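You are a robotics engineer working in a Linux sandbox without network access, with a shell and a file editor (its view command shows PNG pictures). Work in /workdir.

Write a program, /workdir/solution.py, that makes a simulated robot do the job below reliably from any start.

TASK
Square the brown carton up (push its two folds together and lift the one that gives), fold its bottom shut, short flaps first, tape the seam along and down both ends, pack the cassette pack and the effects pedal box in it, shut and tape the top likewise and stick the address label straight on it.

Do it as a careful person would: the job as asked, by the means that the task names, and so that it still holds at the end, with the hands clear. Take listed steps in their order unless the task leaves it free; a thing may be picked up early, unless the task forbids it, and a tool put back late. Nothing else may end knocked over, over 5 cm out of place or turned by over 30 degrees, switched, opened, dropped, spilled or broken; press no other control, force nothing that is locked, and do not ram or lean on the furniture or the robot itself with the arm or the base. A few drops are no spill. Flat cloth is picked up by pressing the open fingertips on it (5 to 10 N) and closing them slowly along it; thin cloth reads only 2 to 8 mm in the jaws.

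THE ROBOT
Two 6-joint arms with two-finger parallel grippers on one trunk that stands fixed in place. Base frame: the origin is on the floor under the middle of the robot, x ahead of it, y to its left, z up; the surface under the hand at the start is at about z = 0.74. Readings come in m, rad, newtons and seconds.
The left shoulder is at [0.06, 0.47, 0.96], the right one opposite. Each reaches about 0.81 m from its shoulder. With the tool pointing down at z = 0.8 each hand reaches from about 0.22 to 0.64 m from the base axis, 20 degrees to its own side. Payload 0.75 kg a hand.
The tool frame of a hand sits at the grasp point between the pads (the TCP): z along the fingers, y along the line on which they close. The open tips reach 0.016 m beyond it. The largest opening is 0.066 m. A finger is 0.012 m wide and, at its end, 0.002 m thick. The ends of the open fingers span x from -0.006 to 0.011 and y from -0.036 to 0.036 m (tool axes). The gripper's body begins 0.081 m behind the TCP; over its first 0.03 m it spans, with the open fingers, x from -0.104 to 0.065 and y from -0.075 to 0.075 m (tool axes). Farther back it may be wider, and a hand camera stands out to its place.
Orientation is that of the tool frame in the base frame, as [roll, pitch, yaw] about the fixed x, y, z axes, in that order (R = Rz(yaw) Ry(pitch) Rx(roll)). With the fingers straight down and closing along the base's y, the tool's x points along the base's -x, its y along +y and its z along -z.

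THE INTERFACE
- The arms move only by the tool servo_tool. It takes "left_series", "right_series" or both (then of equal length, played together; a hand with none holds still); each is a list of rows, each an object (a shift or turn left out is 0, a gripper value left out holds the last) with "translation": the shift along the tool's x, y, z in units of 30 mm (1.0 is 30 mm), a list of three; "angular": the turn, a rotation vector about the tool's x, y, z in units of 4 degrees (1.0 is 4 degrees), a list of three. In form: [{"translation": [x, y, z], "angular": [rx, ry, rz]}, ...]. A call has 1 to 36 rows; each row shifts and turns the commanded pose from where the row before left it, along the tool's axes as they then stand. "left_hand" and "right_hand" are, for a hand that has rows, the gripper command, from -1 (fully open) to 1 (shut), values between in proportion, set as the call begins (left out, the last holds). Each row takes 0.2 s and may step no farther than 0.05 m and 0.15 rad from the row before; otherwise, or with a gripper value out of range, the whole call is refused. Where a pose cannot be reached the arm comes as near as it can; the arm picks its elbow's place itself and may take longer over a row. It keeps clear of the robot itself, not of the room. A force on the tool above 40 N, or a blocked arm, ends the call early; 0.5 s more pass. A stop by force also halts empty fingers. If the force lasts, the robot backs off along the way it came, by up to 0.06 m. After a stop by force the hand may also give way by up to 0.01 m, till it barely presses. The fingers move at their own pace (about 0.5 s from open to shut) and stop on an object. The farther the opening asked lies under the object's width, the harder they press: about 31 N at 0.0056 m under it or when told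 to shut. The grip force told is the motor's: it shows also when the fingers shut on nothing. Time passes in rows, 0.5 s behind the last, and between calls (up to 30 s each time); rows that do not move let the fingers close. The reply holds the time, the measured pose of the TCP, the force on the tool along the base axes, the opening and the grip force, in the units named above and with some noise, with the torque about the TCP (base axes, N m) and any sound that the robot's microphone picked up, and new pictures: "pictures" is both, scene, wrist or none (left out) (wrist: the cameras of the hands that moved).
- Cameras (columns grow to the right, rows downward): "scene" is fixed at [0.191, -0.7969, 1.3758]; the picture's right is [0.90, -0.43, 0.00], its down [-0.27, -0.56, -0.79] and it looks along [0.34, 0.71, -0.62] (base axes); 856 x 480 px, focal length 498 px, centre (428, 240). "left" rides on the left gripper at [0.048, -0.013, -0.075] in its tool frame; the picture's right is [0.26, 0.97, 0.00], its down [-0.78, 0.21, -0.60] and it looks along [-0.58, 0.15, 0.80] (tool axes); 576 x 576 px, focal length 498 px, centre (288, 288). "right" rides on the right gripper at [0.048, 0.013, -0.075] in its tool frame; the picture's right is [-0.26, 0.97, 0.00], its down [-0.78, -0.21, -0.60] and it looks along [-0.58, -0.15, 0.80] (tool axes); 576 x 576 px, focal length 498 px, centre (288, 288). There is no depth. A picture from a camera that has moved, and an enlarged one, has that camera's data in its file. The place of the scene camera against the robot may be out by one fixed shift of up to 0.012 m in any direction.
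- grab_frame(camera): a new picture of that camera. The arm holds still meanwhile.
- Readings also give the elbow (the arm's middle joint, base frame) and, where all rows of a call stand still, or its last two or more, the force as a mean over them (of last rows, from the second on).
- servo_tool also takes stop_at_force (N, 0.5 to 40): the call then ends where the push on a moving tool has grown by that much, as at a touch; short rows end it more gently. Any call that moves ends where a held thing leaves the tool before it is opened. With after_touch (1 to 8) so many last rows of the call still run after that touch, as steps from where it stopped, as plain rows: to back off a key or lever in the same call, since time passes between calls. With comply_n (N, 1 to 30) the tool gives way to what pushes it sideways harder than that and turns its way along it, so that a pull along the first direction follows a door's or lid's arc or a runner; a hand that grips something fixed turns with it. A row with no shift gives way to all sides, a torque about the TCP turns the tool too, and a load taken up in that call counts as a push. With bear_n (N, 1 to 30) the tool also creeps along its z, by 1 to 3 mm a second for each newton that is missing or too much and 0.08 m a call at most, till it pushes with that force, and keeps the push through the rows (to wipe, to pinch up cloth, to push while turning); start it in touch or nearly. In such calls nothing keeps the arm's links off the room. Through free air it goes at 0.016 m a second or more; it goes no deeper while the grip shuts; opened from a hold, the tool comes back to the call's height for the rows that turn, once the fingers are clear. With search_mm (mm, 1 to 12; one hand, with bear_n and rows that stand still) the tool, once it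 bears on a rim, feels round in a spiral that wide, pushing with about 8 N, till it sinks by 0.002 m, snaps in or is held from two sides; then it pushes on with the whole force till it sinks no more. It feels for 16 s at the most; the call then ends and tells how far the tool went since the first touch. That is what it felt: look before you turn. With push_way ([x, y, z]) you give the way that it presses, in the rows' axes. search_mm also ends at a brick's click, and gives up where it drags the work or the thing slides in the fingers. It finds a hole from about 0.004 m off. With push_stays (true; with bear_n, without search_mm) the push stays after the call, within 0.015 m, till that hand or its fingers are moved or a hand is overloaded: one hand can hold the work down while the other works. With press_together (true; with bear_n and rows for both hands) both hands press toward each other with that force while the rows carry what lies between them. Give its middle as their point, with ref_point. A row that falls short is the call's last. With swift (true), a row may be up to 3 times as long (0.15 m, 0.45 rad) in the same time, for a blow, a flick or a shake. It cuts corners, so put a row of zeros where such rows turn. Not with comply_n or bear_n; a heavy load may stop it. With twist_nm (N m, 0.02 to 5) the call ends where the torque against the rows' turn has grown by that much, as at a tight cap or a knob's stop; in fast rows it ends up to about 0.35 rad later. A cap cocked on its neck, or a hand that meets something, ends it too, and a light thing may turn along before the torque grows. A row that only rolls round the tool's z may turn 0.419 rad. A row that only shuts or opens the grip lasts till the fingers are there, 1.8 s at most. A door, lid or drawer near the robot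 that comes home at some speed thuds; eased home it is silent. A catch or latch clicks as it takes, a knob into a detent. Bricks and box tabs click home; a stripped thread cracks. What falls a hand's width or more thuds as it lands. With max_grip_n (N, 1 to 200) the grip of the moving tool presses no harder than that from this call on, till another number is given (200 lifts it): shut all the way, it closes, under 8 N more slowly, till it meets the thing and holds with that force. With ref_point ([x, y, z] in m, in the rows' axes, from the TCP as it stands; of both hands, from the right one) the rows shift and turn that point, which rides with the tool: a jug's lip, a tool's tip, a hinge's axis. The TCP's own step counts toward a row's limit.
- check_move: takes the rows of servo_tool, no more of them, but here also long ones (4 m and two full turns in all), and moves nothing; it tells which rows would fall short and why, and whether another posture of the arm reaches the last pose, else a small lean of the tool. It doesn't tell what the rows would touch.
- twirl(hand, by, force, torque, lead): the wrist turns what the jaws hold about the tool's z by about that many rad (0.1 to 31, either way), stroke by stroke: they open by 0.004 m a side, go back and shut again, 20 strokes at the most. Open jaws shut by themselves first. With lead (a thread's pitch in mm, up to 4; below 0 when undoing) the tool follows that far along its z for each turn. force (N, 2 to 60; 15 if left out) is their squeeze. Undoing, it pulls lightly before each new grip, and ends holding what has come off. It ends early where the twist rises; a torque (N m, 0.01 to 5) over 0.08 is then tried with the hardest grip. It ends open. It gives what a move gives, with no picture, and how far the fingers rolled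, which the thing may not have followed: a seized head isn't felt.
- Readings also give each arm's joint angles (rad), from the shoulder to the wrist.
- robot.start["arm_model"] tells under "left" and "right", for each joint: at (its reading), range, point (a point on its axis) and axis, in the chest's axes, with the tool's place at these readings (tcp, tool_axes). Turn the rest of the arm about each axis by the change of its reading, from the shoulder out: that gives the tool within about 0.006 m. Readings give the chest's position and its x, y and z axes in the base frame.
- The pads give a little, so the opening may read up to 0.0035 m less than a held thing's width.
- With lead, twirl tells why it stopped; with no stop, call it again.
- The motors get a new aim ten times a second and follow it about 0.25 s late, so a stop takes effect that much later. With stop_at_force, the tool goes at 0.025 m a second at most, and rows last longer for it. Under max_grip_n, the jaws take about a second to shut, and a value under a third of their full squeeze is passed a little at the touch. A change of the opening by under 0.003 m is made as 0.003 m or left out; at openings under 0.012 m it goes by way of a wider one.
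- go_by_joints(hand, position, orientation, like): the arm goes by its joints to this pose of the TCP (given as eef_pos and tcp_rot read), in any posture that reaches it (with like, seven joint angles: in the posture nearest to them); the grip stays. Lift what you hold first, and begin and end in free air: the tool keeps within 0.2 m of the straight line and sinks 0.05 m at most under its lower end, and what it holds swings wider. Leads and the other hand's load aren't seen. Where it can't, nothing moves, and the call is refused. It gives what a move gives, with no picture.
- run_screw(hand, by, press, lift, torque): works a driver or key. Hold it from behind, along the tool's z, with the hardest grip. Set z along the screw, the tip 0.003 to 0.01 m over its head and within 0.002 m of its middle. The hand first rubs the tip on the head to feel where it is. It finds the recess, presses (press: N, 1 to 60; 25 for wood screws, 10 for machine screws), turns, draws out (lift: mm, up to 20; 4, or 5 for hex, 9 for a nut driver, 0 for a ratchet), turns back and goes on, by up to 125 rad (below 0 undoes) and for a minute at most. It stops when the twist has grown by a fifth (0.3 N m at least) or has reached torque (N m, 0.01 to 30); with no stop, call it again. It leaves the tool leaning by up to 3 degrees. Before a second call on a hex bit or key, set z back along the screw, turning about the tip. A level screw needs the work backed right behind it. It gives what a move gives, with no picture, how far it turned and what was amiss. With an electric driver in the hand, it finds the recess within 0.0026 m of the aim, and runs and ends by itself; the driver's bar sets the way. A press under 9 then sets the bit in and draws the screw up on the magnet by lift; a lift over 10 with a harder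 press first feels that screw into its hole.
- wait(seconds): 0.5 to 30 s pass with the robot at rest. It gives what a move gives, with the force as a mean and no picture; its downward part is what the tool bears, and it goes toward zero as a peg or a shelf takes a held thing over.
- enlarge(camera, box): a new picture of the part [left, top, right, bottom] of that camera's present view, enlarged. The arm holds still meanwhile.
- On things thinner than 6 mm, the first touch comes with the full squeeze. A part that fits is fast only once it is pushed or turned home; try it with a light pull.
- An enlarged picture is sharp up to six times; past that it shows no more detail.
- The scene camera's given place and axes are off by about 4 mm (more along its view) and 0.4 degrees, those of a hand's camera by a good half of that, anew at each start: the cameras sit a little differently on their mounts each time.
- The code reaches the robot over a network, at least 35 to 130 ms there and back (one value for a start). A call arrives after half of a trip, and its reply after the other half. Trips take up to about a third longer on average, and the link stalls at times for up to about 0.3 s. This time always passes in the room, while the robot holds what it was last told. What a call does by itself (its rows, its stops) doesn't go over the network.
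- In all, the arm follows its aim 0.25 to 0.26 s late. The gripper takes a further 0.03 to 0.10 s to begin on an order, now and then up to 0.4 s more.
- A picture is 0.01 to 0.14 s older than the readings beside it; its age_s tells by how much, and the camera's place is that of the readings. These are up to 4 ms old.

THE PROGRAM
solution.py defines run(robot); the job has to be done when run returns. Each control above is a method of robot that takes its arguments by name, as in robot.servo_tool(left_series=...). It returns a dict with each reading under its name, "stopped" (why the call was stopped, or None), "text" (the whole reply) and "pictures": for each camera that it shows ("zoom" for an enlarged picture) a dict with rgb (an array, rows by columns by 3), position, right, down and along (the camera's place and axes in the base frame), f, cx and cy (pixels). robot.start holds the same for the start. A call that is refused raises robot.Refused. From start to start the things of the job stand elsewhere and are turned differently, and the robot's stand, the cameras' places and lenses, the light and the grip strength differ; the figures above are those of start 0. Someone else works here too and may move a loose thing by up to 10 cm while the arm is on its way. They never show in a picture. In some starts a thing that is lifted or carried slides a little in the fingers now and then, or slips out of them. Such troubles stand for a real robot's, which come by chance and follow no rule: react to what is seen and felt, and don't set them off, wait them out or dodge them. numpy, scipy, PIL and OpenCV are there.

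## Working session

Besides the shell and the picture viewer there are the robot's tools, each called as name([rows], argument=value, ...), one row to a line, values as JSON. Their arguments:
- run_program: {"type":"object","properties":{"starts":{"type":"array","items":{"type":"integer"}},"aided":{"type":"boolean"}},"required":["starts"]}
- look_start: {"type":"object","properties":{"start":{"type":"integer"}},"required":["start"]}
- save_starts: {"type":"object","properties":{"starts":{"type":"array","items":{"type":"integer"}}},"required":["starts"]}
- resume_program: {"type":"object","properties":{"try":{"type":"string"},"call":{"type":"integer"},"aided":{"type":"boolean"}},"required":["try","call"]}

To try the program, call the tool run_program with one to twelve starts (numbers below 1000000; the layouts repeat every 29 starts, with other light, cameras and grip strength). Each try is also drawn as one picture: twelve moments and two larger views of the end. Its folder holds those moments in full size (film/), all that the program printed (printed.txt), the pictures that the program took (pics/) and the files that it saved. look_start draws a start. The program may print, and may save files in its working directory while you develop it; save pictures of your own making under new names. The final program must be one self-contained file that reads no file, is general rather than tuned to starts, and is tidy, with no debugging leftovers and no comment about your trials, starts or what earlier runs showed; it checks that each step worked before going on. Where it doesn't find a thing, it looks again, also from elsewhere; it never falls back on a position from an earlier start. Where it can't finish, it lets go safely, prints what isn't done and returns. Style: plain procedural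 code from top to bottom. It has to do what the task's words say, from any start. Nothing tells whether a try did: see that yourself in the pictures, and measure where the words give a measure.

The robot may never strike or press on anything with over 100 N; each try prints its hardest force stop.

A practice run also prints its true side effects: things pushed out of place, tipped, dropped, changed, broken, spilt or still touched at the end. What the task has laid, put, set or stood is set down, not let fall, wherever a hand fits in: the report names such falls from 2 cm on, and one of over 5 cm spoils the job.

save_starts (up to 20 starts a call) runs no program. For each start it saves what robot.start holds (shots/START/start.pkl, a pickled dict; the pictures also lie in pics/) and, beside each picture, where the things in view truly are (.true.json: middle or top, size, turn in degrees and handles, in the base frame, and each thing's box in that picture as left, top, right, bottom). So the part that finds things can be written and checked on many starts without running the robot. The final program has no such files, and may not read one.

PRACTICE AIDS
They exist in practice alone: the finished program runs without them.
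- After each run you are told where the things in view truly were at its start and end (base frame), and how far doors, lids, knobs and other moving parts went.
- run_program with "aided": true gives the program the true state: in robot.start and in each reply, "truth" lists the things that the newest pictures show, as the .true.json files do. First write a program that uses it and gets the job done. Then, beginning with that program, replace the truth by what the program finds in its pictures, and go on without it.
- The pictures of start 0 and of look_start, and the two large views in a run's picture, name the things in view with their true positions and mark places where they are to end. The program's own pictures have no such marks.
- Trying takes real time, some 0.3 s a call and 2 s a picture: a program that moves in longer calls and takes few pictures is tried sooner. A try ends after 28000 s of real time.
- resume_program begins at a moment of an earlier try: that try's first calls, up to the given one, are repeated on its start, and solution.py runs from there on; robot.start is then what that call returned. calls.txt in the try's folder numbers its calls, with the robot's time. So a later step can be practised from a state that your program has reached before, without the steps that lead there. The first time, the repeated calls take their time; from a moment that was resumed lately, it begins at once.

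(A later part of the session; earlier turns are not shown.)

```bash
cd /workdir; ls; wc -l f/*; cat f/10_base* f/20_arm*
```

```text
__pycache__
b.py
bak
exp
f
mk.sh
pics
runs
shots
solution.py
src
start0
tools
view
x
   116 f/10_base.py
   155 f/20_arm.py
   282 f/25_move.py
   254 f/30_see.py
   181 f/40_cal.py
   394 f/50_find.py
   216 f/55_poses.py
   225 f/58_places.py
   160 f/60_carry.py
   115 f/62_square.py
   126 f/64_fold.py
    98 f/66_tape.py
   134 f/68_pack.py
    45 f/90_run.py
  2501 total
"""Sets up the flat carton, packs it, tapes it and labels it.

The arms and cameras are first calibrated on the leaflet. Things are then found by
fitting their edges to the pictures, and every step is checked before the next one.
Lengths are in metres, forces in newtons, joint angles in radians and all other
angles in degrees.
"""
import re
from functools import partial
from itertools import combinations, product
from types import SimpleNamespace

import cv2
import numpy as np
from scipy.optimize import least_squares
from scipy.spatial.transform import Rotation

S = SimpleNamespace()      # what is known of the robot and of the things on the table


class Trouble(Exception):
    """A step did not work."""


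# ---------------------------------------------------------------- geometry

def vec(*values):
    return np.array(values[0] if len(values) == 1 else values, float)


UP = vec(0, 0, 1)
TABLE = 0.74


def norm(v):
    return np.linalg.norm(v, axis=-1)


def unit(v):
    return v / norm(v)[..., None]


def wrap(angle, period=360):
    return (angle + period / 2) % period - period / 2


def sin(angle):
    return np.sin(np.radians(angle))


def cos(angle):
    return np.cos(np.radians(angle))


def heading(yaw):
    return vec(cos(yaw), sin(yaw), 0)


def yaw_of(v):
    return np.degrees(np.arctan2(v[1], v[0]))


def rot(rotvec):
    return Rotation.from_rotvec(rotvec).as_matrix()


def rotvec(R):
    return Rotation.from_matrix(R).as_rotvec()


def turn(axis, angle):
    return rot(axis * np.radians(angle))


def frame(z, x):
    """The axes with this z, and with x as near to the given one as it can be."""
    z = unit(z)
    x = unit(x - z * (x @ z))
    return np.column_stack([x, np.cross(z, x), z])


def lean(side, angle):
    """The direction of fingers that point down from a hand leaning to that side."""
    return -side * sin(angle) - UP * cos(angle)


def at_height(p, z):
    return vec(p[0], p[1], z)


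def between(keys, steps):
    """The rows of numbers after the first one, with steps filled in between."""
    keys = vec(keys)
    return [a + (b - a) * k / steps for a, b in zip(keys, keys[1:]) for k in range(1, steps + 1)]


def block(origin, R, low, high):
    """A box as (middle, axes, half sizes), from its corners in the given frame."""
    low, high = vec(low), vec(high)
    return origin + R @ (low + high) / 2, R, (high - low) / 2


def box_distance(points, box):
    middle, R, half = box
    out = np.abs((points - middle) @ R) - half
    return norm(np.maximum(out, 0)) + np.minimum(out.max(-1), 0)


def balls_in(box, radius):
    """Balls (x, y, z, r) that roughly fill a box."""
    middle, R, half = box
    inner = np.maximum(half - radius * 0.75, 0)
    grid = vec(list(product(*(np.linspace(-e, e, 1 + int(np.ceil(1.6 * e / radius))) for e in inner))))
    return np.column_stack([middle + grid @ R.T, np.full(len(grid), radius)])


# ---------------------------------------------------------------- the arms

HANDS = LEFT, RIGHT = 'left', 'right'
OTHER = {LEFT: RIGHT, RIGHT: LEFT}
SIDE = {LEFT: -1.0, RIGHT: 1.0}
SHOULDER = {LEFT: vec(0.06, 0.47, 0.96), RIGHT: vec(0.06, -0.47, 0.96)}
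UPPER_ARM, CRANK, FOREARM, HAND = 0.30585, 0.1959, 0.3, 0.1997
LOWEST = vec(-2.2, -1.815, 0.30, -3.05, -1.83, -3.05)
HIGHEST = vec(2.2, 1.22, 3.0, 3.05, 2.199, 3.05)
TIP = 0.016                # the fingertips lie this far beyond the TCP
WIDE = 0.066
DOWN = frame(-UP, vec(-1, 0, 0))
TRUNK = [block(np.zeros(3), np.eye(3), (-0.3, -0.6, 0), (0.167, 0.6, 0.841)),
         block(np.zeros(3), np.eye(3), (-0.3, -0.6, 0), (0.06, 0.6, 0.9))]


def about_axis(axis, angle):
    i, j = (axis + 1) % 3, (axis + 2) % 3
    R = np.zeros(np.shape(angle) + (3, 3))
    R[..., axis, axis] = 1
    R[..., i, i] = R[..., j, j] = np.cos(angle)
    R[..., j, i], R[..., i, j] = np.sin(angle), -np.sin(angle)
    return R


def links(h, q):
    """TCP, tool axes, elbow and wrist for one posture or for an array of them."""
    q = np.moveaxis(q, -1, 0)
    base = about_axis(2, q[0])
    elbow = SHOULDER[h] + (base @ about_axis(1, q[1] + CRANK))[..., 2] * UPPER_ARM
    fore = base @ about_axis(1, q[1] + q[2])
    wrist = elbow + fore[..., 2] * FOREARM
    R = fore @ about_axis(2, q[3]) @ about_axis(1, q[4]) @ about_axis(2, q[5])
    return wrist + R[..., 2] * HAND, R, elbow, wrist


def tool_pose(h, q):
    return links(h, q)[:2]


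def postures(h, p, R):
    """The two postures (wrist bent either way) that give a pose, if it is in reach."""
    d = p - R[:, 2] * HAND - SHOULDER[h]
    far = norm(d)
    if not 0.05 < far < UPPER_ARM + FOREARM:
        return []
    q0, slope = np.arctan2(d[1], d[0]), np.arctan2(norm(d[:2]), d[2])
    q1 = slope - np.arccos((UPPER_ARM ** 2 + far ** 2 - FOREARM ** 2) / (2 * UPPER_ARM * far)) - CRANK
    q2 = slope + np.arccos((FOREARM ** 2 + far ** 2 - UPPER_ARM ** 2) / (2 * FOREARM * far)) - q1
    M = (about_axis(2, q0) @ about_axis(1, q1 + q2)).T @ R
    q3, q4, q5 = np.arctan2(M[1, 2], M[0, 2]), np.arccos(np.clip(M[2, 2], -1, 1)), np.arctan2(M[2, 1], -M[2, 0])
    return [vec(q0, q1, q2, q3, q4, q5), wrap(vec(q0, q1, q2, q3 + np.pi, -q4, q5 + np.pi), 2 * np.pi)]


def slack(h, q):
    """How far the joints stay from their limits."""
    q = q - S.offset[h]
    return np.minimum(q - LOWEST, HIGHEST - q).min()


def follow(h, q, poses):
    """The postures that lead on from q through the poses, or None if the arm cannot follow."""
    out = []
    for pose in poses:
        options = postures(h, *pose[:2])
        if not options:
            return None
        step = min((wrap(option - q, 2 * np.pi) for option in options), key=lambda d: np.abs(d).sum())
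        q = q + step
        if slack(h, q) < 0.02:
            return None
        out.append(q)
    return vec(out)


def jacobian(h, q):
    p, R, elbow, wrist = links(h, q)
    base = about_axis(2, q[0])
    fore = base @ about_axis(1, q[1] + q[2])
    axes = vec(UP, base[:, 1], base[:, 1], fore[:, 2], (fore @ about_axis(2, q[3]))[:, 1], R[:, 2])
    through = vec(SHOULDER[h], SHOULDER[h], elbow, wrist, wrist, wrist)
    return np.hstack([np.cross(axes, p - through), axes]).T


def torques(h, q, force, point):
    """Joint torques for a force (base axes) that the tool exerts at a point (tool axes)."""
    return jacobian(h, q).T @ np.r_[force, np.cross(tool_pose(h, q)[1] @ point, force)]


# ---------------------------------------------------------------- keeping clear

def arm_balls(h, q, width, carried=True):
    """Centres and radii of balls that fill the arm and what it holds, for an array of postures."""
    finger = vec([0.002, 0.002, 0.011, 0.005], [0.006, 0.003, -0.003, 0.006], [-0.003, 0.003, -0.003, 0.006],
                 [0.009, 0.006, -0.02, 0.008], [-0.008, 0.006, -0.02, 0.008], [0.013, 0.009, -0.04, 0.011],
                 [-0.013, 0.009, -0.04, 0.011], [0.015, 0.012, -0.062, 0.014], [-0.015, 0.012, -0.062, 0.014])
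    finger = finger + vec(0, width / 2, 0, 0)
    body = [[x, y, -0.095, 0.02] for x in (-0.009, 0.009) for y in (-0.06, -0.03, 0, 0.03, 0.06)]
    body += [[0.052, 0.013 * SIDE[h], -0.083, 0.02], [-0.08, 0, -0.112, 0.032], [-0.045, 0, -0.13, 0.018],
             [0, 0, -0.135, 0.038], [0, 0, -0.17, 0.038], [0, 0, -0.2, 0.038]]
    local = np.vstack([finger, finger * vec(1, -1, 1, 1), body, S.carried[h] if carried else np.zeros((0, 4))])
    p, R, elbow, wrist = links(h, q)
    t = np.linspace(0.15, 1, 7)[:, None]
    centres = np.concatenate([p[:, None] + local[:, :3] @ np.swapaxes(R, 1, 2),
                              wrist[:, None] + t * (elbow - wrist)[:, None],
                              elbow[:, None] + t[:4] * (SHOULDER[h] - elbow)[:, None]], 1)
    return centres, np.r_[local[:, 3], [0.038] * 7, [0.045] * 4]


def clearance(h, q, skip=(), width=None, carried=True):
    """For each posture, the least distance from the arm to everything that is not skipped."""
    centres, radii = arm_balls(h, np.atleast_2d(q), S.width[h] if width is None else width, carried)
    gaps = [box_distance(centres, box) for name, boxes in S.things.items() if name not in skip for box in boxes]
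    gaps += [box_distance(centres, box) for box in TRUNK if 'trunk' not in skip]
    if 'table' not in skip:
        gaps.append(centres[..., 2] - TABLE)
    if 'arm' not in skip:
        others, other_radii = arm_balls(OTHER[h], S.q[OTHER[h]][None], S.width[OTHER[h]])
        square = (centres ** 2).sum(-1)[..., None] + (others[0] ** 2).sum(-1) - 2 * centres @ others[0].T
        gaps.append((np.sqrt(np.maximum(square, 0)) - other_radii).min(-1))
    return (np.min(gaps, 0) - radii).min(1)


def route(h, goal):
    """Postures by which the arm gets to the goal without touching anything, or None."""
    start = S.q[h]
    ends = [(q, min(S.gap, clearance(h, q)[0] - 0.003)) for q in (start, goal)]

    def free(a, b):
        line = np.linspace(a, b, 2 + int(np.abs(b - a).max() / 0.04))
        need = np.min([np.minimum(S.gap, gap + 0.06 * np.abs(line - q).max(1)) for q, gap in ends], 0)
        return (clearance(h, line) >= need).all()

    def raised(q):
        p, R = tool_pose(h, q)
        higher = [follow(h, q, [(p + UP * z - R[:, 2] * back, R)]) for z in (0.05, 0.12, 0.2) for back in (0, 0.05)]
        higher = [x[0] for x in higher if x is not None] + [q - vec(0, a, 0, 0, 0, 0) for a in (0.2, 0.4, 0.7)]
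        return [q] + [x for x in higher if slack(h, x) > 0.05 and free(q, x)]

    if free(start, goal):
        return [goal]
    outs, ins = raised(start), raised(goal)
    ways = [[a, b] for a in outs for b in ins]
    for _ in range(400):
        a, b = outs[S.rng.integers(len(outs))], ins[S.rng.integers(len(ins))]
        via = a + (b - a) * S.rng.uniform(0, 1, 6) + S.rng.normal(0, 0.3, 6) - vec(0, 0.2, 0, 0, 0, 0)
        if slack(h, via) > 0.05:
            ways.append([a, via, b])
    weight = vec(3, 3, 2, 1, 1, 0.5)
    for way in sorted(ways, key=lambda w: norm(np.diff([start, *w, goal], axis=0) * weight).sum() + len(w)):
        if all(free(a, b) for a, b in zip(way, way[1:])):
            return [q for q in way if q is not start and q is not goal] + [goal]
    return None
```

```bash
cd /workdir; cat f/25_move* f/30_see*
```

```text
# ---------------------------------------------------------------- moving
# A pose is (position, axes) or (position, axes, force that the hand is to exert).

PLAY = vec(2.4, 8.2, 6.8, 2.7, 3.8, 3.5) / 1000      # how far friction keeps each joint behind its aim
SAG = vec(0, 3.6, 1.9, 12.5, 4.8, 20) / 1000         # give per N m of the arm's own weight
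STIFFNESS = vec(260, 285, 300, 48, 90, 12)
NO_FORCE = np.zeros(3)


def joint_signs(h):
    return vec(SIDE[h], 1, 1, SIDE[h], 1, SIDE[h])


def read_pose(h):
    return vec(S.reply[h + '_eef_pos']), Rotation.from_euler('xyz', S.reply[h + '_tcp_rot']).as_matrix()


def take_readings(reply):
    """Notes where the arms are. The coarse joint readings are refined with the pose reading."""
    S.reply = reply
    S.heard += reply.get('heard') or ''
    for h in HANDS:
        q = vec(reply[h + '_joint angles'])[[0, 1, 3, 4, 5, 6]] * joint_signs(h)
        (p, R), (p0, R0), J = read_pose(h), tool_pose(h, q), jacobian(h, q)
        miss = np.r_[p - p0, rotvec(R @ R0.T)]
        S.q[h] = q + J.T @ np.linalg.solve(J @ J.T + np.diag([0.003] * 3 + [0.1] * 3), miss) + S.offset[h]
        S.width[h] = reply[h + '_width']


def where(h):
    return tool_pose(h, S.q[h])


def aim(h):
    return tool_pose(h, S.goal[h])


def aim_here(h):
    """Starts afresh from where the arm has got to, as the robot does after a stop."""
    S.goal[h], S.way[h], S.trim[h], S.bend[h] = S.q[h], np.zeros(6), np.zeros(6), np.zeros(6)
    S.sent[h] = tool_pose(h, command(h, S.q[h], NO_FORCE))


def command(h, q, force):
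    """The posture to ask for, so that the soft joints rest at q while the hand exerts the force."""
    elbow, wrist = links(h, q)[2:]
    outward = heading(np.degrees(q[0]))
    upper, fore = (elbow - SHOULDER[h]) @ outward, (wrist - elbow) @ outward
    own = torques(h, q, UP * 7.85, vec(-0.008, 0, -0.11)) - vec(0, 10.8 * upper + 3.4 * fore, 3.4 * fore, 0, 0, 0)
    push = torques(h, q, force, S.contact[h])
    load = torques(h, q, UP * S.load[h][0], S.load[h][1])
    bend = push / STIFFNESS
    S.way[h] = np.clip(S.way[h] + (q - S.goal[h] + 0.15 * (bend - S.bend[h])) / 0.0015, -1, 1)
    S.goal[h], S.bend[h], S.force[h] = q, bend, force
    play = PLAY + vec(0, 0.00155 * abs(own + push + load)[1], 0, 0, 0, 0)
    return q - S.offset[h] + S.trim[h] + SAG * own + bend + load / STIFFNESS + play * S.way[h]


def line(a, b, step, spin, count=1):
    """The poses after a, up to b, at most a step and a spin (degrees) apart."""
    (p, R, F), (p2, R2, F2) = (*a, NO_FORCE)[:3], (*b, NO_FORCE)[:3]
    w = rotvec(R.T @ R2)
    count = int(np.ceil(max(count, norm(p2 - p) / step, np.degrees(norm(w)) / spin, norm(F2 - F) / 2.5)))
    return [(p + (p2 - p) * t, R @ rot(w * t), F + (F2 - F) * t) for t in np.arange(1, count + 1) / count]


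def through(poses, step=0.02, spin=6):
    return [pose for a, b in zip(poses, poses[1:]) for pose in line(a, b, step, spin)]


def path(h, *poses, step=0.02, spin=6):
    """The rows from the hand's present aim through the poses."""
    return through([(*aim(h), S.force[h]), *poses], step, spin)


def check_grips():
    for h in HANDS:
        if S.width[h] < 0.5 * S.gripped[h]:
            S.gripped[h] = 0
            raise Trouble(f'something slipped out of the {h} hand')


def was_stopped():
    """Tells whether the last call ended early for a harmless reason. Any other reason is trouble."""
    stopped = S.reply['stopped']
    for h in HANDS if stopped else ():
        aim_here(h)
    check_grips()
    if stopped and 'left the tool' not in stopped:
        raise Trouble('a hand met something')
    return bool(stopped)


def as_row(a, b):
    return {'translation': (a[1].T @ (b[0] - a[0]) / 0.03).tolist(),
            'angular': (np.degrees(rotvec(a[1].T @ b[1])) / 4).tolist()}


def play(paths, grips=None, tries=6):
    """Plays lists of poses, one list a hand, together. grips gives openings to go to."""
    count = max(len(poses) for poses in paths.values())
    paths = {h: poses + poses[-1:] * (count - len(poses)) for h, poses in paths.items()}
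    plans = {h: follow(h, S.goal[h], poses) for h, poses in paths.items()}
    if any(plan is None for plan in plans.values()) or not tries:
        raise Trouble('a pose cannot be reached')
    resting = {h: [(*aim(h), S.force[h])] * count for h in HANDS}
    sent, steps = {h: [S.sent[h]] for h in paths}, []
    for k in range(count):
        asked = {h: tool_pose(h, command(h, plans[h][k], (*paths[h][k], NO_FORCE)[2])) for h in paths}
        parts = max(len(line(sent[h][-1], asked[h], 0.048, 8.3)) for h in paths)
        steps += [k] * parts
        for h in paths:
            sent[h] += [pose[:2] for pose in line(sent[h][-1], asked[h], 0.048, 8.3, parts)]
            S.sent[h] = sent[h][-1]
    hands = {h + '_hand': float(np.clip(1 - 2 * width / WIDE, -1, 1)) for h, width in (grips or {}).items()}
    S.gripped.update({h: 0 for h in grips or {}})
    for k in range(0, len(steps), 36):
        rows = {h + '_series': list(map(as_row, sent[h][k:k + 36], sent[h][k + 1:])) for h in paths}
        take_readings(S.robot.servo_tool(**rows, **hands))
        short = dict(re.findall(r'(left|right) hand out of reach.*?row (\d+)', S.reply['text']))
        if short and not S.reply['stopped']:
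            row = k + min(map(int, short.values()))
            return fall_short({h: sent[h][row - (h in short):] for h in paths}, {h: plans[h][steps[row - 1]] for h in paths})
        if was_stopped():
            row = re.search(r'row (\d+)', S.reply['stopped'])
            done = steps[min(k + int(row[1]) - 1, len(steps) - 1) if row else k]
            return play({h: poses[done:done + 1] + poses[done:] for h, poses in (resting | paths).items()}, grips, tries - 1)


def fall_short(rest, goals):
    """The robot has ended a move at the first of these poses. That will do if the last one is near."""
    for h, poses in rest.items():
        S.sent[h], S.goal[h] = poses[0], goals[h]
    check_grips()
    if max(norm(poses[-1][0] - poses[0][0]) for poses in rest.values()) > 0.016:
        raise Trouble('a pose cannot be reached')


def move(h, *poses, step=0.02, spin=6, grip=None):
    play({h: path(h, *poses, step=step, spin=spin)}, None if grip is None else {h: grip})


def shift(h, by, step=0.02, grip=None):
    p, R = aim(h)
    move(h, (p + by, R), step=step, grip=grip)


def grip(h, width):
    play({h: [(*aim(h), S.force[h])] * 2}, {h: width})


def press(h, force):
    move(h, (*aim(h), force))


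def lag(h):
    """How far the point with which the hand works stays behind its aim."""
    (p, R), (p2, R2) = aim(h), where(h)
    return p - p2 + (R - R2) @ S.contact[h]


def feel(h, pose, force, most=0.015):
    """Presses on the surface that should be at the pose, and tells how far off it really is."""
    way, off = unit(force), np.zeros(3)
    while norm(off) < most:
        move(h, (pose[0] + off, pose[1], force), step=0.005)
        miss = lag(h) @ way
        off = off - way * miss
        if miss > -0.002:
            break
    if norm(off) > most:
        raise Trouble(f'the {h} hand did not meet what it felt for')
    move(h, (pose[0] + off, pose[1], force))
    return off


def poised(point, R, x=0.0, y=0.0):
    """The pose that puts the fingertips (or a point beside them) at a place."""
    return point - R @ vec(x, y, TIP), R


def moved(pose, by):
    return (pose[0] + by, *pose[1:])


def turned(pose, point, axis, angle):
    Q = turn(axis, angle)
    return (point + Q @ (pose[0] - point), Q @ pose[1], *pose[2:])


def settle(h, tolerance=0.0015):
    """In free air: corrects what friction has left of the last move."""
    play({h: [aim(h)] * 2})
    for _ in range(3):
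        if norm(lag(h)) < tolerance:
            return
        miss = S.goal[h] - S.q[h]
        S.trim[h] = S.trim[h] + np.where(miss * S.way[h] > 0, np.clip(miss, -0.015, 0.015), 0)
        S.way[h] = np.where(np.abs(miss) > 0.002, np.sign(miss), S.way[h])
        play({h: [aim(h)] * 4})


def pause(seconds):
    take_readings(S.robot.wait(seconds=seconds))


def hop(h, q, splits=4):
    """One move by the joints. A move that the robot refuses is made in two halves."""
    asked = command(h, q, NO_FORCE)
    p, R = S.sent[h] = tool_pose(h, asked)
    try:
        take_readings(S.robot.go_by_joints(hand=h, position=p.tolist(),
                                           orientation=Rotation.from_matrix(R).as_euler('xyz').tolist(),
                                           like=np.insert(asked * joint_signs(h), 2, 0).tolist()))
    except S.robot.Refused:
        aim_here(h)
        if not splits:
            raise Trouble(f'the {h} arm would not take a posture')
        hop(h, (S.q[h] + q) / 2, splits - 1)
        hop(h, q, splits - 1)
    was_stopped()


def travel(h, goal):
    """Takes the arm to a posture through free air."""
    way = route(h, goal)
    if way is None:
        raise Trouble(f'there is no free way for the {h} arm')
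    for end in way:
        start = S.q[h]
        aim_here(h)
        for q in np.linspace(start, end, 2 + int(np.max(np.abs(end - start) / vec(0.7, 0.5, 0.6, 1.6, 1, 3))))[1:]:
            hop(h, q)


def is_smooth(plan):
    return plan is not None and np.abs(np.diff(plan, axis=0)).max(initial=0) < 0.6


def plans(h, poses):
    """The arrays of postures, one for each way of bending the wrist, that lead through the poses."""
    rows = [poses[0]] + through(poses, 0.03, 8)
    found = [follow(h, q, rows) for q in postures(h, *poses[0][:2])]
    return [q for q in found if is_smooth(q)]


def ease(h, plan):
    """How far a plan stays from the joint limits and from the stretched wrist."""
    return min(slack(h, plan), np.abs(plan[:, 4]).min() + 0.15, 0.35)


def approach(h, *poses, grip_to=None):
    """Travels to the first pose, in a posture from which the hand can go on through the others."""
    options = plans(h, poses)
    if not options:
        raise Trouble(f'a place is out of reach of the {h} hand')
    if grip_to is not None:
        grip(h, grip_to)
    travel(h, max(options, key=lambda q: ease(h, q) - 0.02 * np.abs(q[0] - S.q[h]).sum())[0])


def bring(h, *poses):
    """Like approach, but in a straight line where that can be done."""
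    first = path(h, poses[0])
    plan = follow(h, S.goal[h], first + through(poses))
    if is_smooth(plan) and clearance(h, plan[:len(first)]).min() > 0.012:
        move(h, poses[0], spin=4)
    else:
        approach(h, *poses)


def take_up(h, balls=(), weight=0.0, middle=NO_FORCE):
    """Notes what the hand carries (in tool axes), or that it carries nothing."""
    S.gripped[h] = S.width[h] if weight else 0
    S.carried[h], S.load[h], S.contact[h] = vec(balls).reshape(-1, 4), (weight, middle), vec(0, 0, TIP)


def in_tool(h, balls):
    p, R = where(h)
    return np.column_stack([(balls[:, :3] - p) @ R, balls[:, 3]])


# ---------------------------------------------------------------- seeing

SCENE = 'scene'


def mount(h):
    """Where a hand's camera sits, in tool axes."""
    s = SIDE[h]
    return vec(0.048, 0.013 * s, -0.075), frame(vec(-0.579, -0.153 * s, 0.801), vec(-0.255 * s, 0.967, 0))


def view_of(picture, camera):
    """A picture with its camera's pose as the robot reports it."""
    R = frame(vec(picture['along']), vec(picture['right']))
    return SimpleNamespace(rgb=picture['rgb'], camera=camera, p=vec(picture['position']), R=R, f=picture['f'],
                           middle=vec(picture['cx'], picture['cy']) - 0.5,
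                           q={h: S.q[h] - S.offset[h] for h in HANDS}, width=dict(S.width))


def true_pose(view, offset, errors):
    """The camera's real pose, given the joint offsets and the errors of the cameras' mounts."""
    error = errors[view.camera]
    p, R = view.p + view.R @ error[:3], view.R @ rot(error[3:])
    if view.camera == SCENE:
        return p, R
    q = view.q[view.camera]
    (a, b), (Ra, Rb) = tool_pose(view.camera, vec(q, q + offset[view.camera]))
    return b + Rb @ Ra.T @ (p - a), Rb @ Ra.T @ R


def corrected(view):
    p, R = true_pose(view, S.offset, S.camera_error)
    return SimpleNamespace(**{**vars(view), 'p': p, 'R': R})


def raw_view(camera):
    return view_of(S.robot.grab_frame(camera=camera)['pictures'][camera], camera)


def picture(camera):
    return corrected(raw_view(camera))


def raw_close_up(point, radius):
    """An enlarged scene picture that shows a ball of this radius."""
    scene = corrected(S.scene)
    size = vec(scene.rgb.shape[1::-1])
    half = np.minimum(size / size[1] * radius * scene.f / ((point - scene.p) @ scene.R[:, 2]), size / 2)
    middle = np.clip(project(scene, point), half, size - half)
    box = [int(round(x)) for x in np.r_[middle - half, middle + half]]
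    return view_of(S.robot.enlarge(camera=SCENE, box=box)['pictures']['zoom'], SCENE)


def close_up(point, radius):
    return corrected(raw_close_up(point, radius))


def project(view, points):
    d = (points - view.p) @ view.R
    return view.middle + view.f * d[..., :2] / np.maximum(d[..., 2:], 0.01)


def inside(view, pixels, margin=2):
    return ((pixels > margin) & (pixels < vec(view.rgb.shape[1::-1]) - margin - 1)).all(-1)


def sample(image, pixels):
    """The image's values at an array of pixel positions."""
    flat = pixels.reshape(-1, 2).astype(np.float32)
    padded = np.resize(flat, (len(flat) // 1000 + 1, 1000, 2))
    values = cv2.remap(image, padded, None, cv2.INTER_LINEAR, borderMode=cv2.BORDER_REPLICATE)
    return values.reshape(-1, *image.shape[2:])[:len(flat)].reshape(pixels.shape[:-1] + image.shape[2:])


def behind_balls(eye, points, centres, radii):
    """Which points are hidden from the eye by the balls."""
    rays, centres = unit(points - eye), centres - eye
    along = rays @ centres.T
    return (((centres ** 2).sum(-1) - along ** 2 < radii ** 2) & (along > 0)
            & (along < norm(points - eye)[:, None])).any(1)


def behind_arms(view, points):
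    hidden = np.zeros(len(points), bool)
    for h in HANDS:
        centres, radii = arm_balls(h, (view.q[h] + S.offset[h])[None], view.width[h], carried=False)
        apart = norm(centres[0] - view.p) > radii + 0.012
        hidden |= behind_balls(view.p, points, centres[0][apart], radii[apart] * 1.1 + 0.002)
    return hidden


def looking(h, eye, target, roll):
    """The tool pose that puts the hand's camera at the eye, turned toward the target."""
    along = unit(target - eye)
    p, R = mount(h)
    R = frame(along, turn(along, roll) @ np.cross(along, vec(0.6, 0.1, 0.8))) @ R.T
    return eye - R @ p, R


def tints(rgb):
    """Redness, yellowness and brightness, all as logarithms."""
    r, g, b = np.moveaxis(np.log(cv2.GaussianBlur(rgb.astype(np.float32), (0, 0), 0.8) + 5), -1, 0)
    return np.dstack([r - g, g - b, g])


def table_tint(views):
    points = grid(np.arange(0.35, 0.65, 0.01), np.arange(-0.65, 0.25, 0.01), [TABLE])
    pixels = [project(view, points) for view in views]
    values = np.vstack([sample(tints(view.rgb), at)[inside(view, at)] for view, at in zip(views, pixels)])
    return np.median(values[values[:, 1] > np.percentile(values[:, 1], 85) - 0.15], 0)


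def ramp(x, zero, one):
    return np.clip((x - zero) / (one - zero), 0, 1)


def placed(points, poses):
    """The points of a thing that stands at (x, y, yaw), for one pose or an array of them."""
    poses = vec(poses)
    R = about_axis(2, np.radians(poses[..., 2]))
    return points @ np.swapaxes(R, -1, -2) + (poses * vec(1, 1, 0))[..., None, :]


def grid(*axes):
    return vec(list(product(*axes)))


def match(view, marks, poses):
    """For each pose (x, y, yaw), how well a thing's marks (map, points, weight) agree with a picture."""
    pixels = [project(view, placed(points, poses)) for _, points, _ in marks]
    return sum(weight * (sample(values, at) * inside(view, at)).mean(-1)
               for (values, _, weight), at in zip(marks, pixels))


def scan(view, marks, low, high, allowed=lambda poses: True):
    """The pose in a range that matches best, and its score."""
    count = int(np.clip(np.prod((vec(high) - low) / vec(0.016, 0.016, 12)), 3000, 90000))
    poses, spread = S.rng.uniform(low, high, (count, 3)), vec(0.012, 0.012, 8)
    for _ in range(6):
        scores = np.concatenate([match(view, marks, poses[k:k + 5000]) for k in range(0, len(poses), 5000)])
        scores = scores * allowed(poses)
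        best = poses[np.argsort(-scores)[:100]]
        poses = np.vstack([best, np.clip(np.repeat(best, 25, 0) + S.rng.normal(0, spread, (2500, 3)), low, high)])
        spread = spread * 0.6
    return best[0], scores.max()


# ---------------------------------------------------------------- fitting shapes to edges
# A shape is a function from a list of numbers to (faces, lines): the parallelograms that
# can hide something, and the lines along which the picture should show an edge.

def face(corner, a, b):
    return vec(corner, corner + a, corner + a + b, corner + b)


def faces_of(box):
    middle, R, half = box
    e = 2 * (R * half).T
    low = middle - e.sum(0) / 2
    return vec([face(low + k * e[i], e[i - 1], e[i - 2]) for i in range(3) for k in (0, 1)])


def outline(loops):
    return np.stack([loops, np.roll(loops, -1, -2)], -2).reshape(-1, 2, 3)


def behind_faces(eye, points, faces):
    a, b = faces[:, 1] - faces[:, 0], faces[:, 3] - faces[:, 0]
    local = np.linalg.inv(np.stack([a, b, unit(np.cross(a, b))], -1))
    start = np.einsum('fij,fj->fi', local, eye - faces[:, 0])
    end = np.einsum('fij,nfj->nfi', local, points[:, None] - faces[:, 0])
    crosses = (start[:, 2] * end[..., 2] < 0) & (np.abs(end[..., 2]) > 0.001)
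    share = start[:, 2] / np.where(crosses, start[:, 2] - end[..., 2], 1)
    hit = start[:, :2] + share[..., None] * (end - start)[..., :2]
    return (crosses & (np.abs(hit - 0.5) < 0.495).all(-1)).any(1)


def visible(view, points, faces, name):
    others = [faces_of(box) for other, boxes in S.things.items() if other not in (name, 'unseen') for box in boxes]
    return (inside(view, project(view, points), 4) & ((points - view.p) @ view.R[:, 2] > 0.03)
            & ~behind_arms(view, points) & ~behind_faces(view.p, points, np.vstack([faces, *others])))


def cut_up(shape, x):
    """A function that gives the ends of the shape's lines, cut into short pieces."""
    lines = shape(x)[1]
    single = np.unique(np.round(lines.mean(1) * 2000 + 0.123), axis=0, return_index=True)[1]
    counts = np.maximum(np.round(norm(lines[single, 1] - lines[single, 0]) / 0.014), 1).astype(int)
    index = np.repeat(single, counts)
    shares = np.vstack([(np.arange(n)[:, None] + vec(0, 1)) / n for n in counts])[..., None]
    return lambda y: (lambda ends: ends[:, :1] + shares * (ends[:, 1:] - ends[:, :1]))(shape(y)[1][index])


def edge_profiles(view, ends, reach):
    """How much of an edge the picture shows at each pixel across each piece, from 0 to 1."""
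    if not hasattr(view, 'levels'):
        view.levels = np.log(cv2.GaussianBlur(view.rgb.astype('f4'), (0, 0), 0.7) + 10)
    a, b = np.moveaxis(project(view, ends), 1, 0)
    normals = unit((b - a)[:, ::-1] * vec(1, -1) + 1e-9)
    along = a[:, None] + np.linspace(0.05, 0.95, 8)[:, None] * (b - a)[:, None]
    across = np.arange(-reach - 1, reach + 2)[:, None] * normals[:, None]
    levels = sample(view.levels, along[:, None] + across[:, :, None]).mean(2)
    steps = levels[:, 2:] - levels[:, :-2]
    steps = norm(steps) + 2 * norm(steps - steps.mean(-1, keepdims=True))
    apart = (a + b)[:, None] / 2 - (a + b) / 2
    beside = (np.abs((apart * normals).sum(-1)) < 3.5) & (np.abs(normals @ normals.T) > 0.95)
    shared = (beside * np.maximum(1 - norm(apart) / (norm(b - a) + 1), 0)).sum(0)
    return steps / (steps + 0.12), normals, np.minimum(norm(b - a) / 8, 1) / shared


def fit(views, shape, guess, spread, name, rounds=(1, 0.5, 0.2, 0.08)):
    """The numbers near the guess with which the shape's lines lie best on the pictures' edges.

    Also gives the score of the fit, in all and for each visible piece of line.
    """
    guess, spread = vec(guess), vec(spread)
    x, pieces = guess, cut_up(shape, guess)
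    for scale in rounds:
        ends = pieces(x)
        moved = vec([pieces(x + step).mean(1) for step in np.diag(spread * 0.01)])
        tables, slopes, length = [], [], 0
        for view in views:
            seen = visible(view, ends.mean(1), shape(x)[0], name)
            if seen.any():
                profiles, normals, weights = edge_profiles(view, ends[seen], 60)
                shifts = project(view, moved[:, seen]) - project(view, ends[seen].mean(1))
                slopes.append((shifts * normals).sum(-1) * 100)
                profiles = profiles - cv2.blur(profiles, (25, 1))
                slop = max(0.0008, 0.004 * scale) * view.f / norm(ends.mean((0, 1)) - view.p)
                tables.append(weights[:, None] * cv2.GaussianBlur(
                    cv2.dilate(profiles, np.ones((1, 1 + 2 * int(slop)))), (0, 0), max(0.7, slop / 2), sigmaY=0.01))
                length += weights.sum()
        if length < 8:
            return guess, 0, 0
        table, slope = np.vstack(tables), np.hstack(slopes)
        table[:, [0, -1]] = 0
        steps = S.rng.normal(0, scale, (1500, len(x))) * S.rng.uniform(0, 1.3, (1500, 1))
        for k in range(6):
            columns = np.clip(np.round(steps @ slope) + 60, 0, 120).astype(int)
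            scores = table[np.arange(len(table)), columns].sum(1)
            order = np.argsort(0.25 * (((x - guess) / spread + steps) ** 2).sum(1) - scores)[:20]
            best, score = steps[order], scores[order[0]]
            change = S.rng.normal(0, scale * 0.5 * 0.65 ** k, (500, len(x))) * (S.rng.random((500, len(x))) < 0.6)
            steps = np.vstack([best, np.repeat(best, 25, 0) + change])
        x = x + best[0] * spread
    return x, score - 0.06 * length, score / length


def best_fit(views, shape, guesses, spread, name):
    rough = [fit(views, shape, guess, spread, name, (1, 0.3)) for guess in guesses] if len(guesses) > 1 else []
    starts = [x for x, _, _ in sorted(rough, key=lambda found: -found[1])[:3]] or guesses
    return max((fit(views, shape, x, spread, name) for x in starts), key=lambda found: found[1])
```

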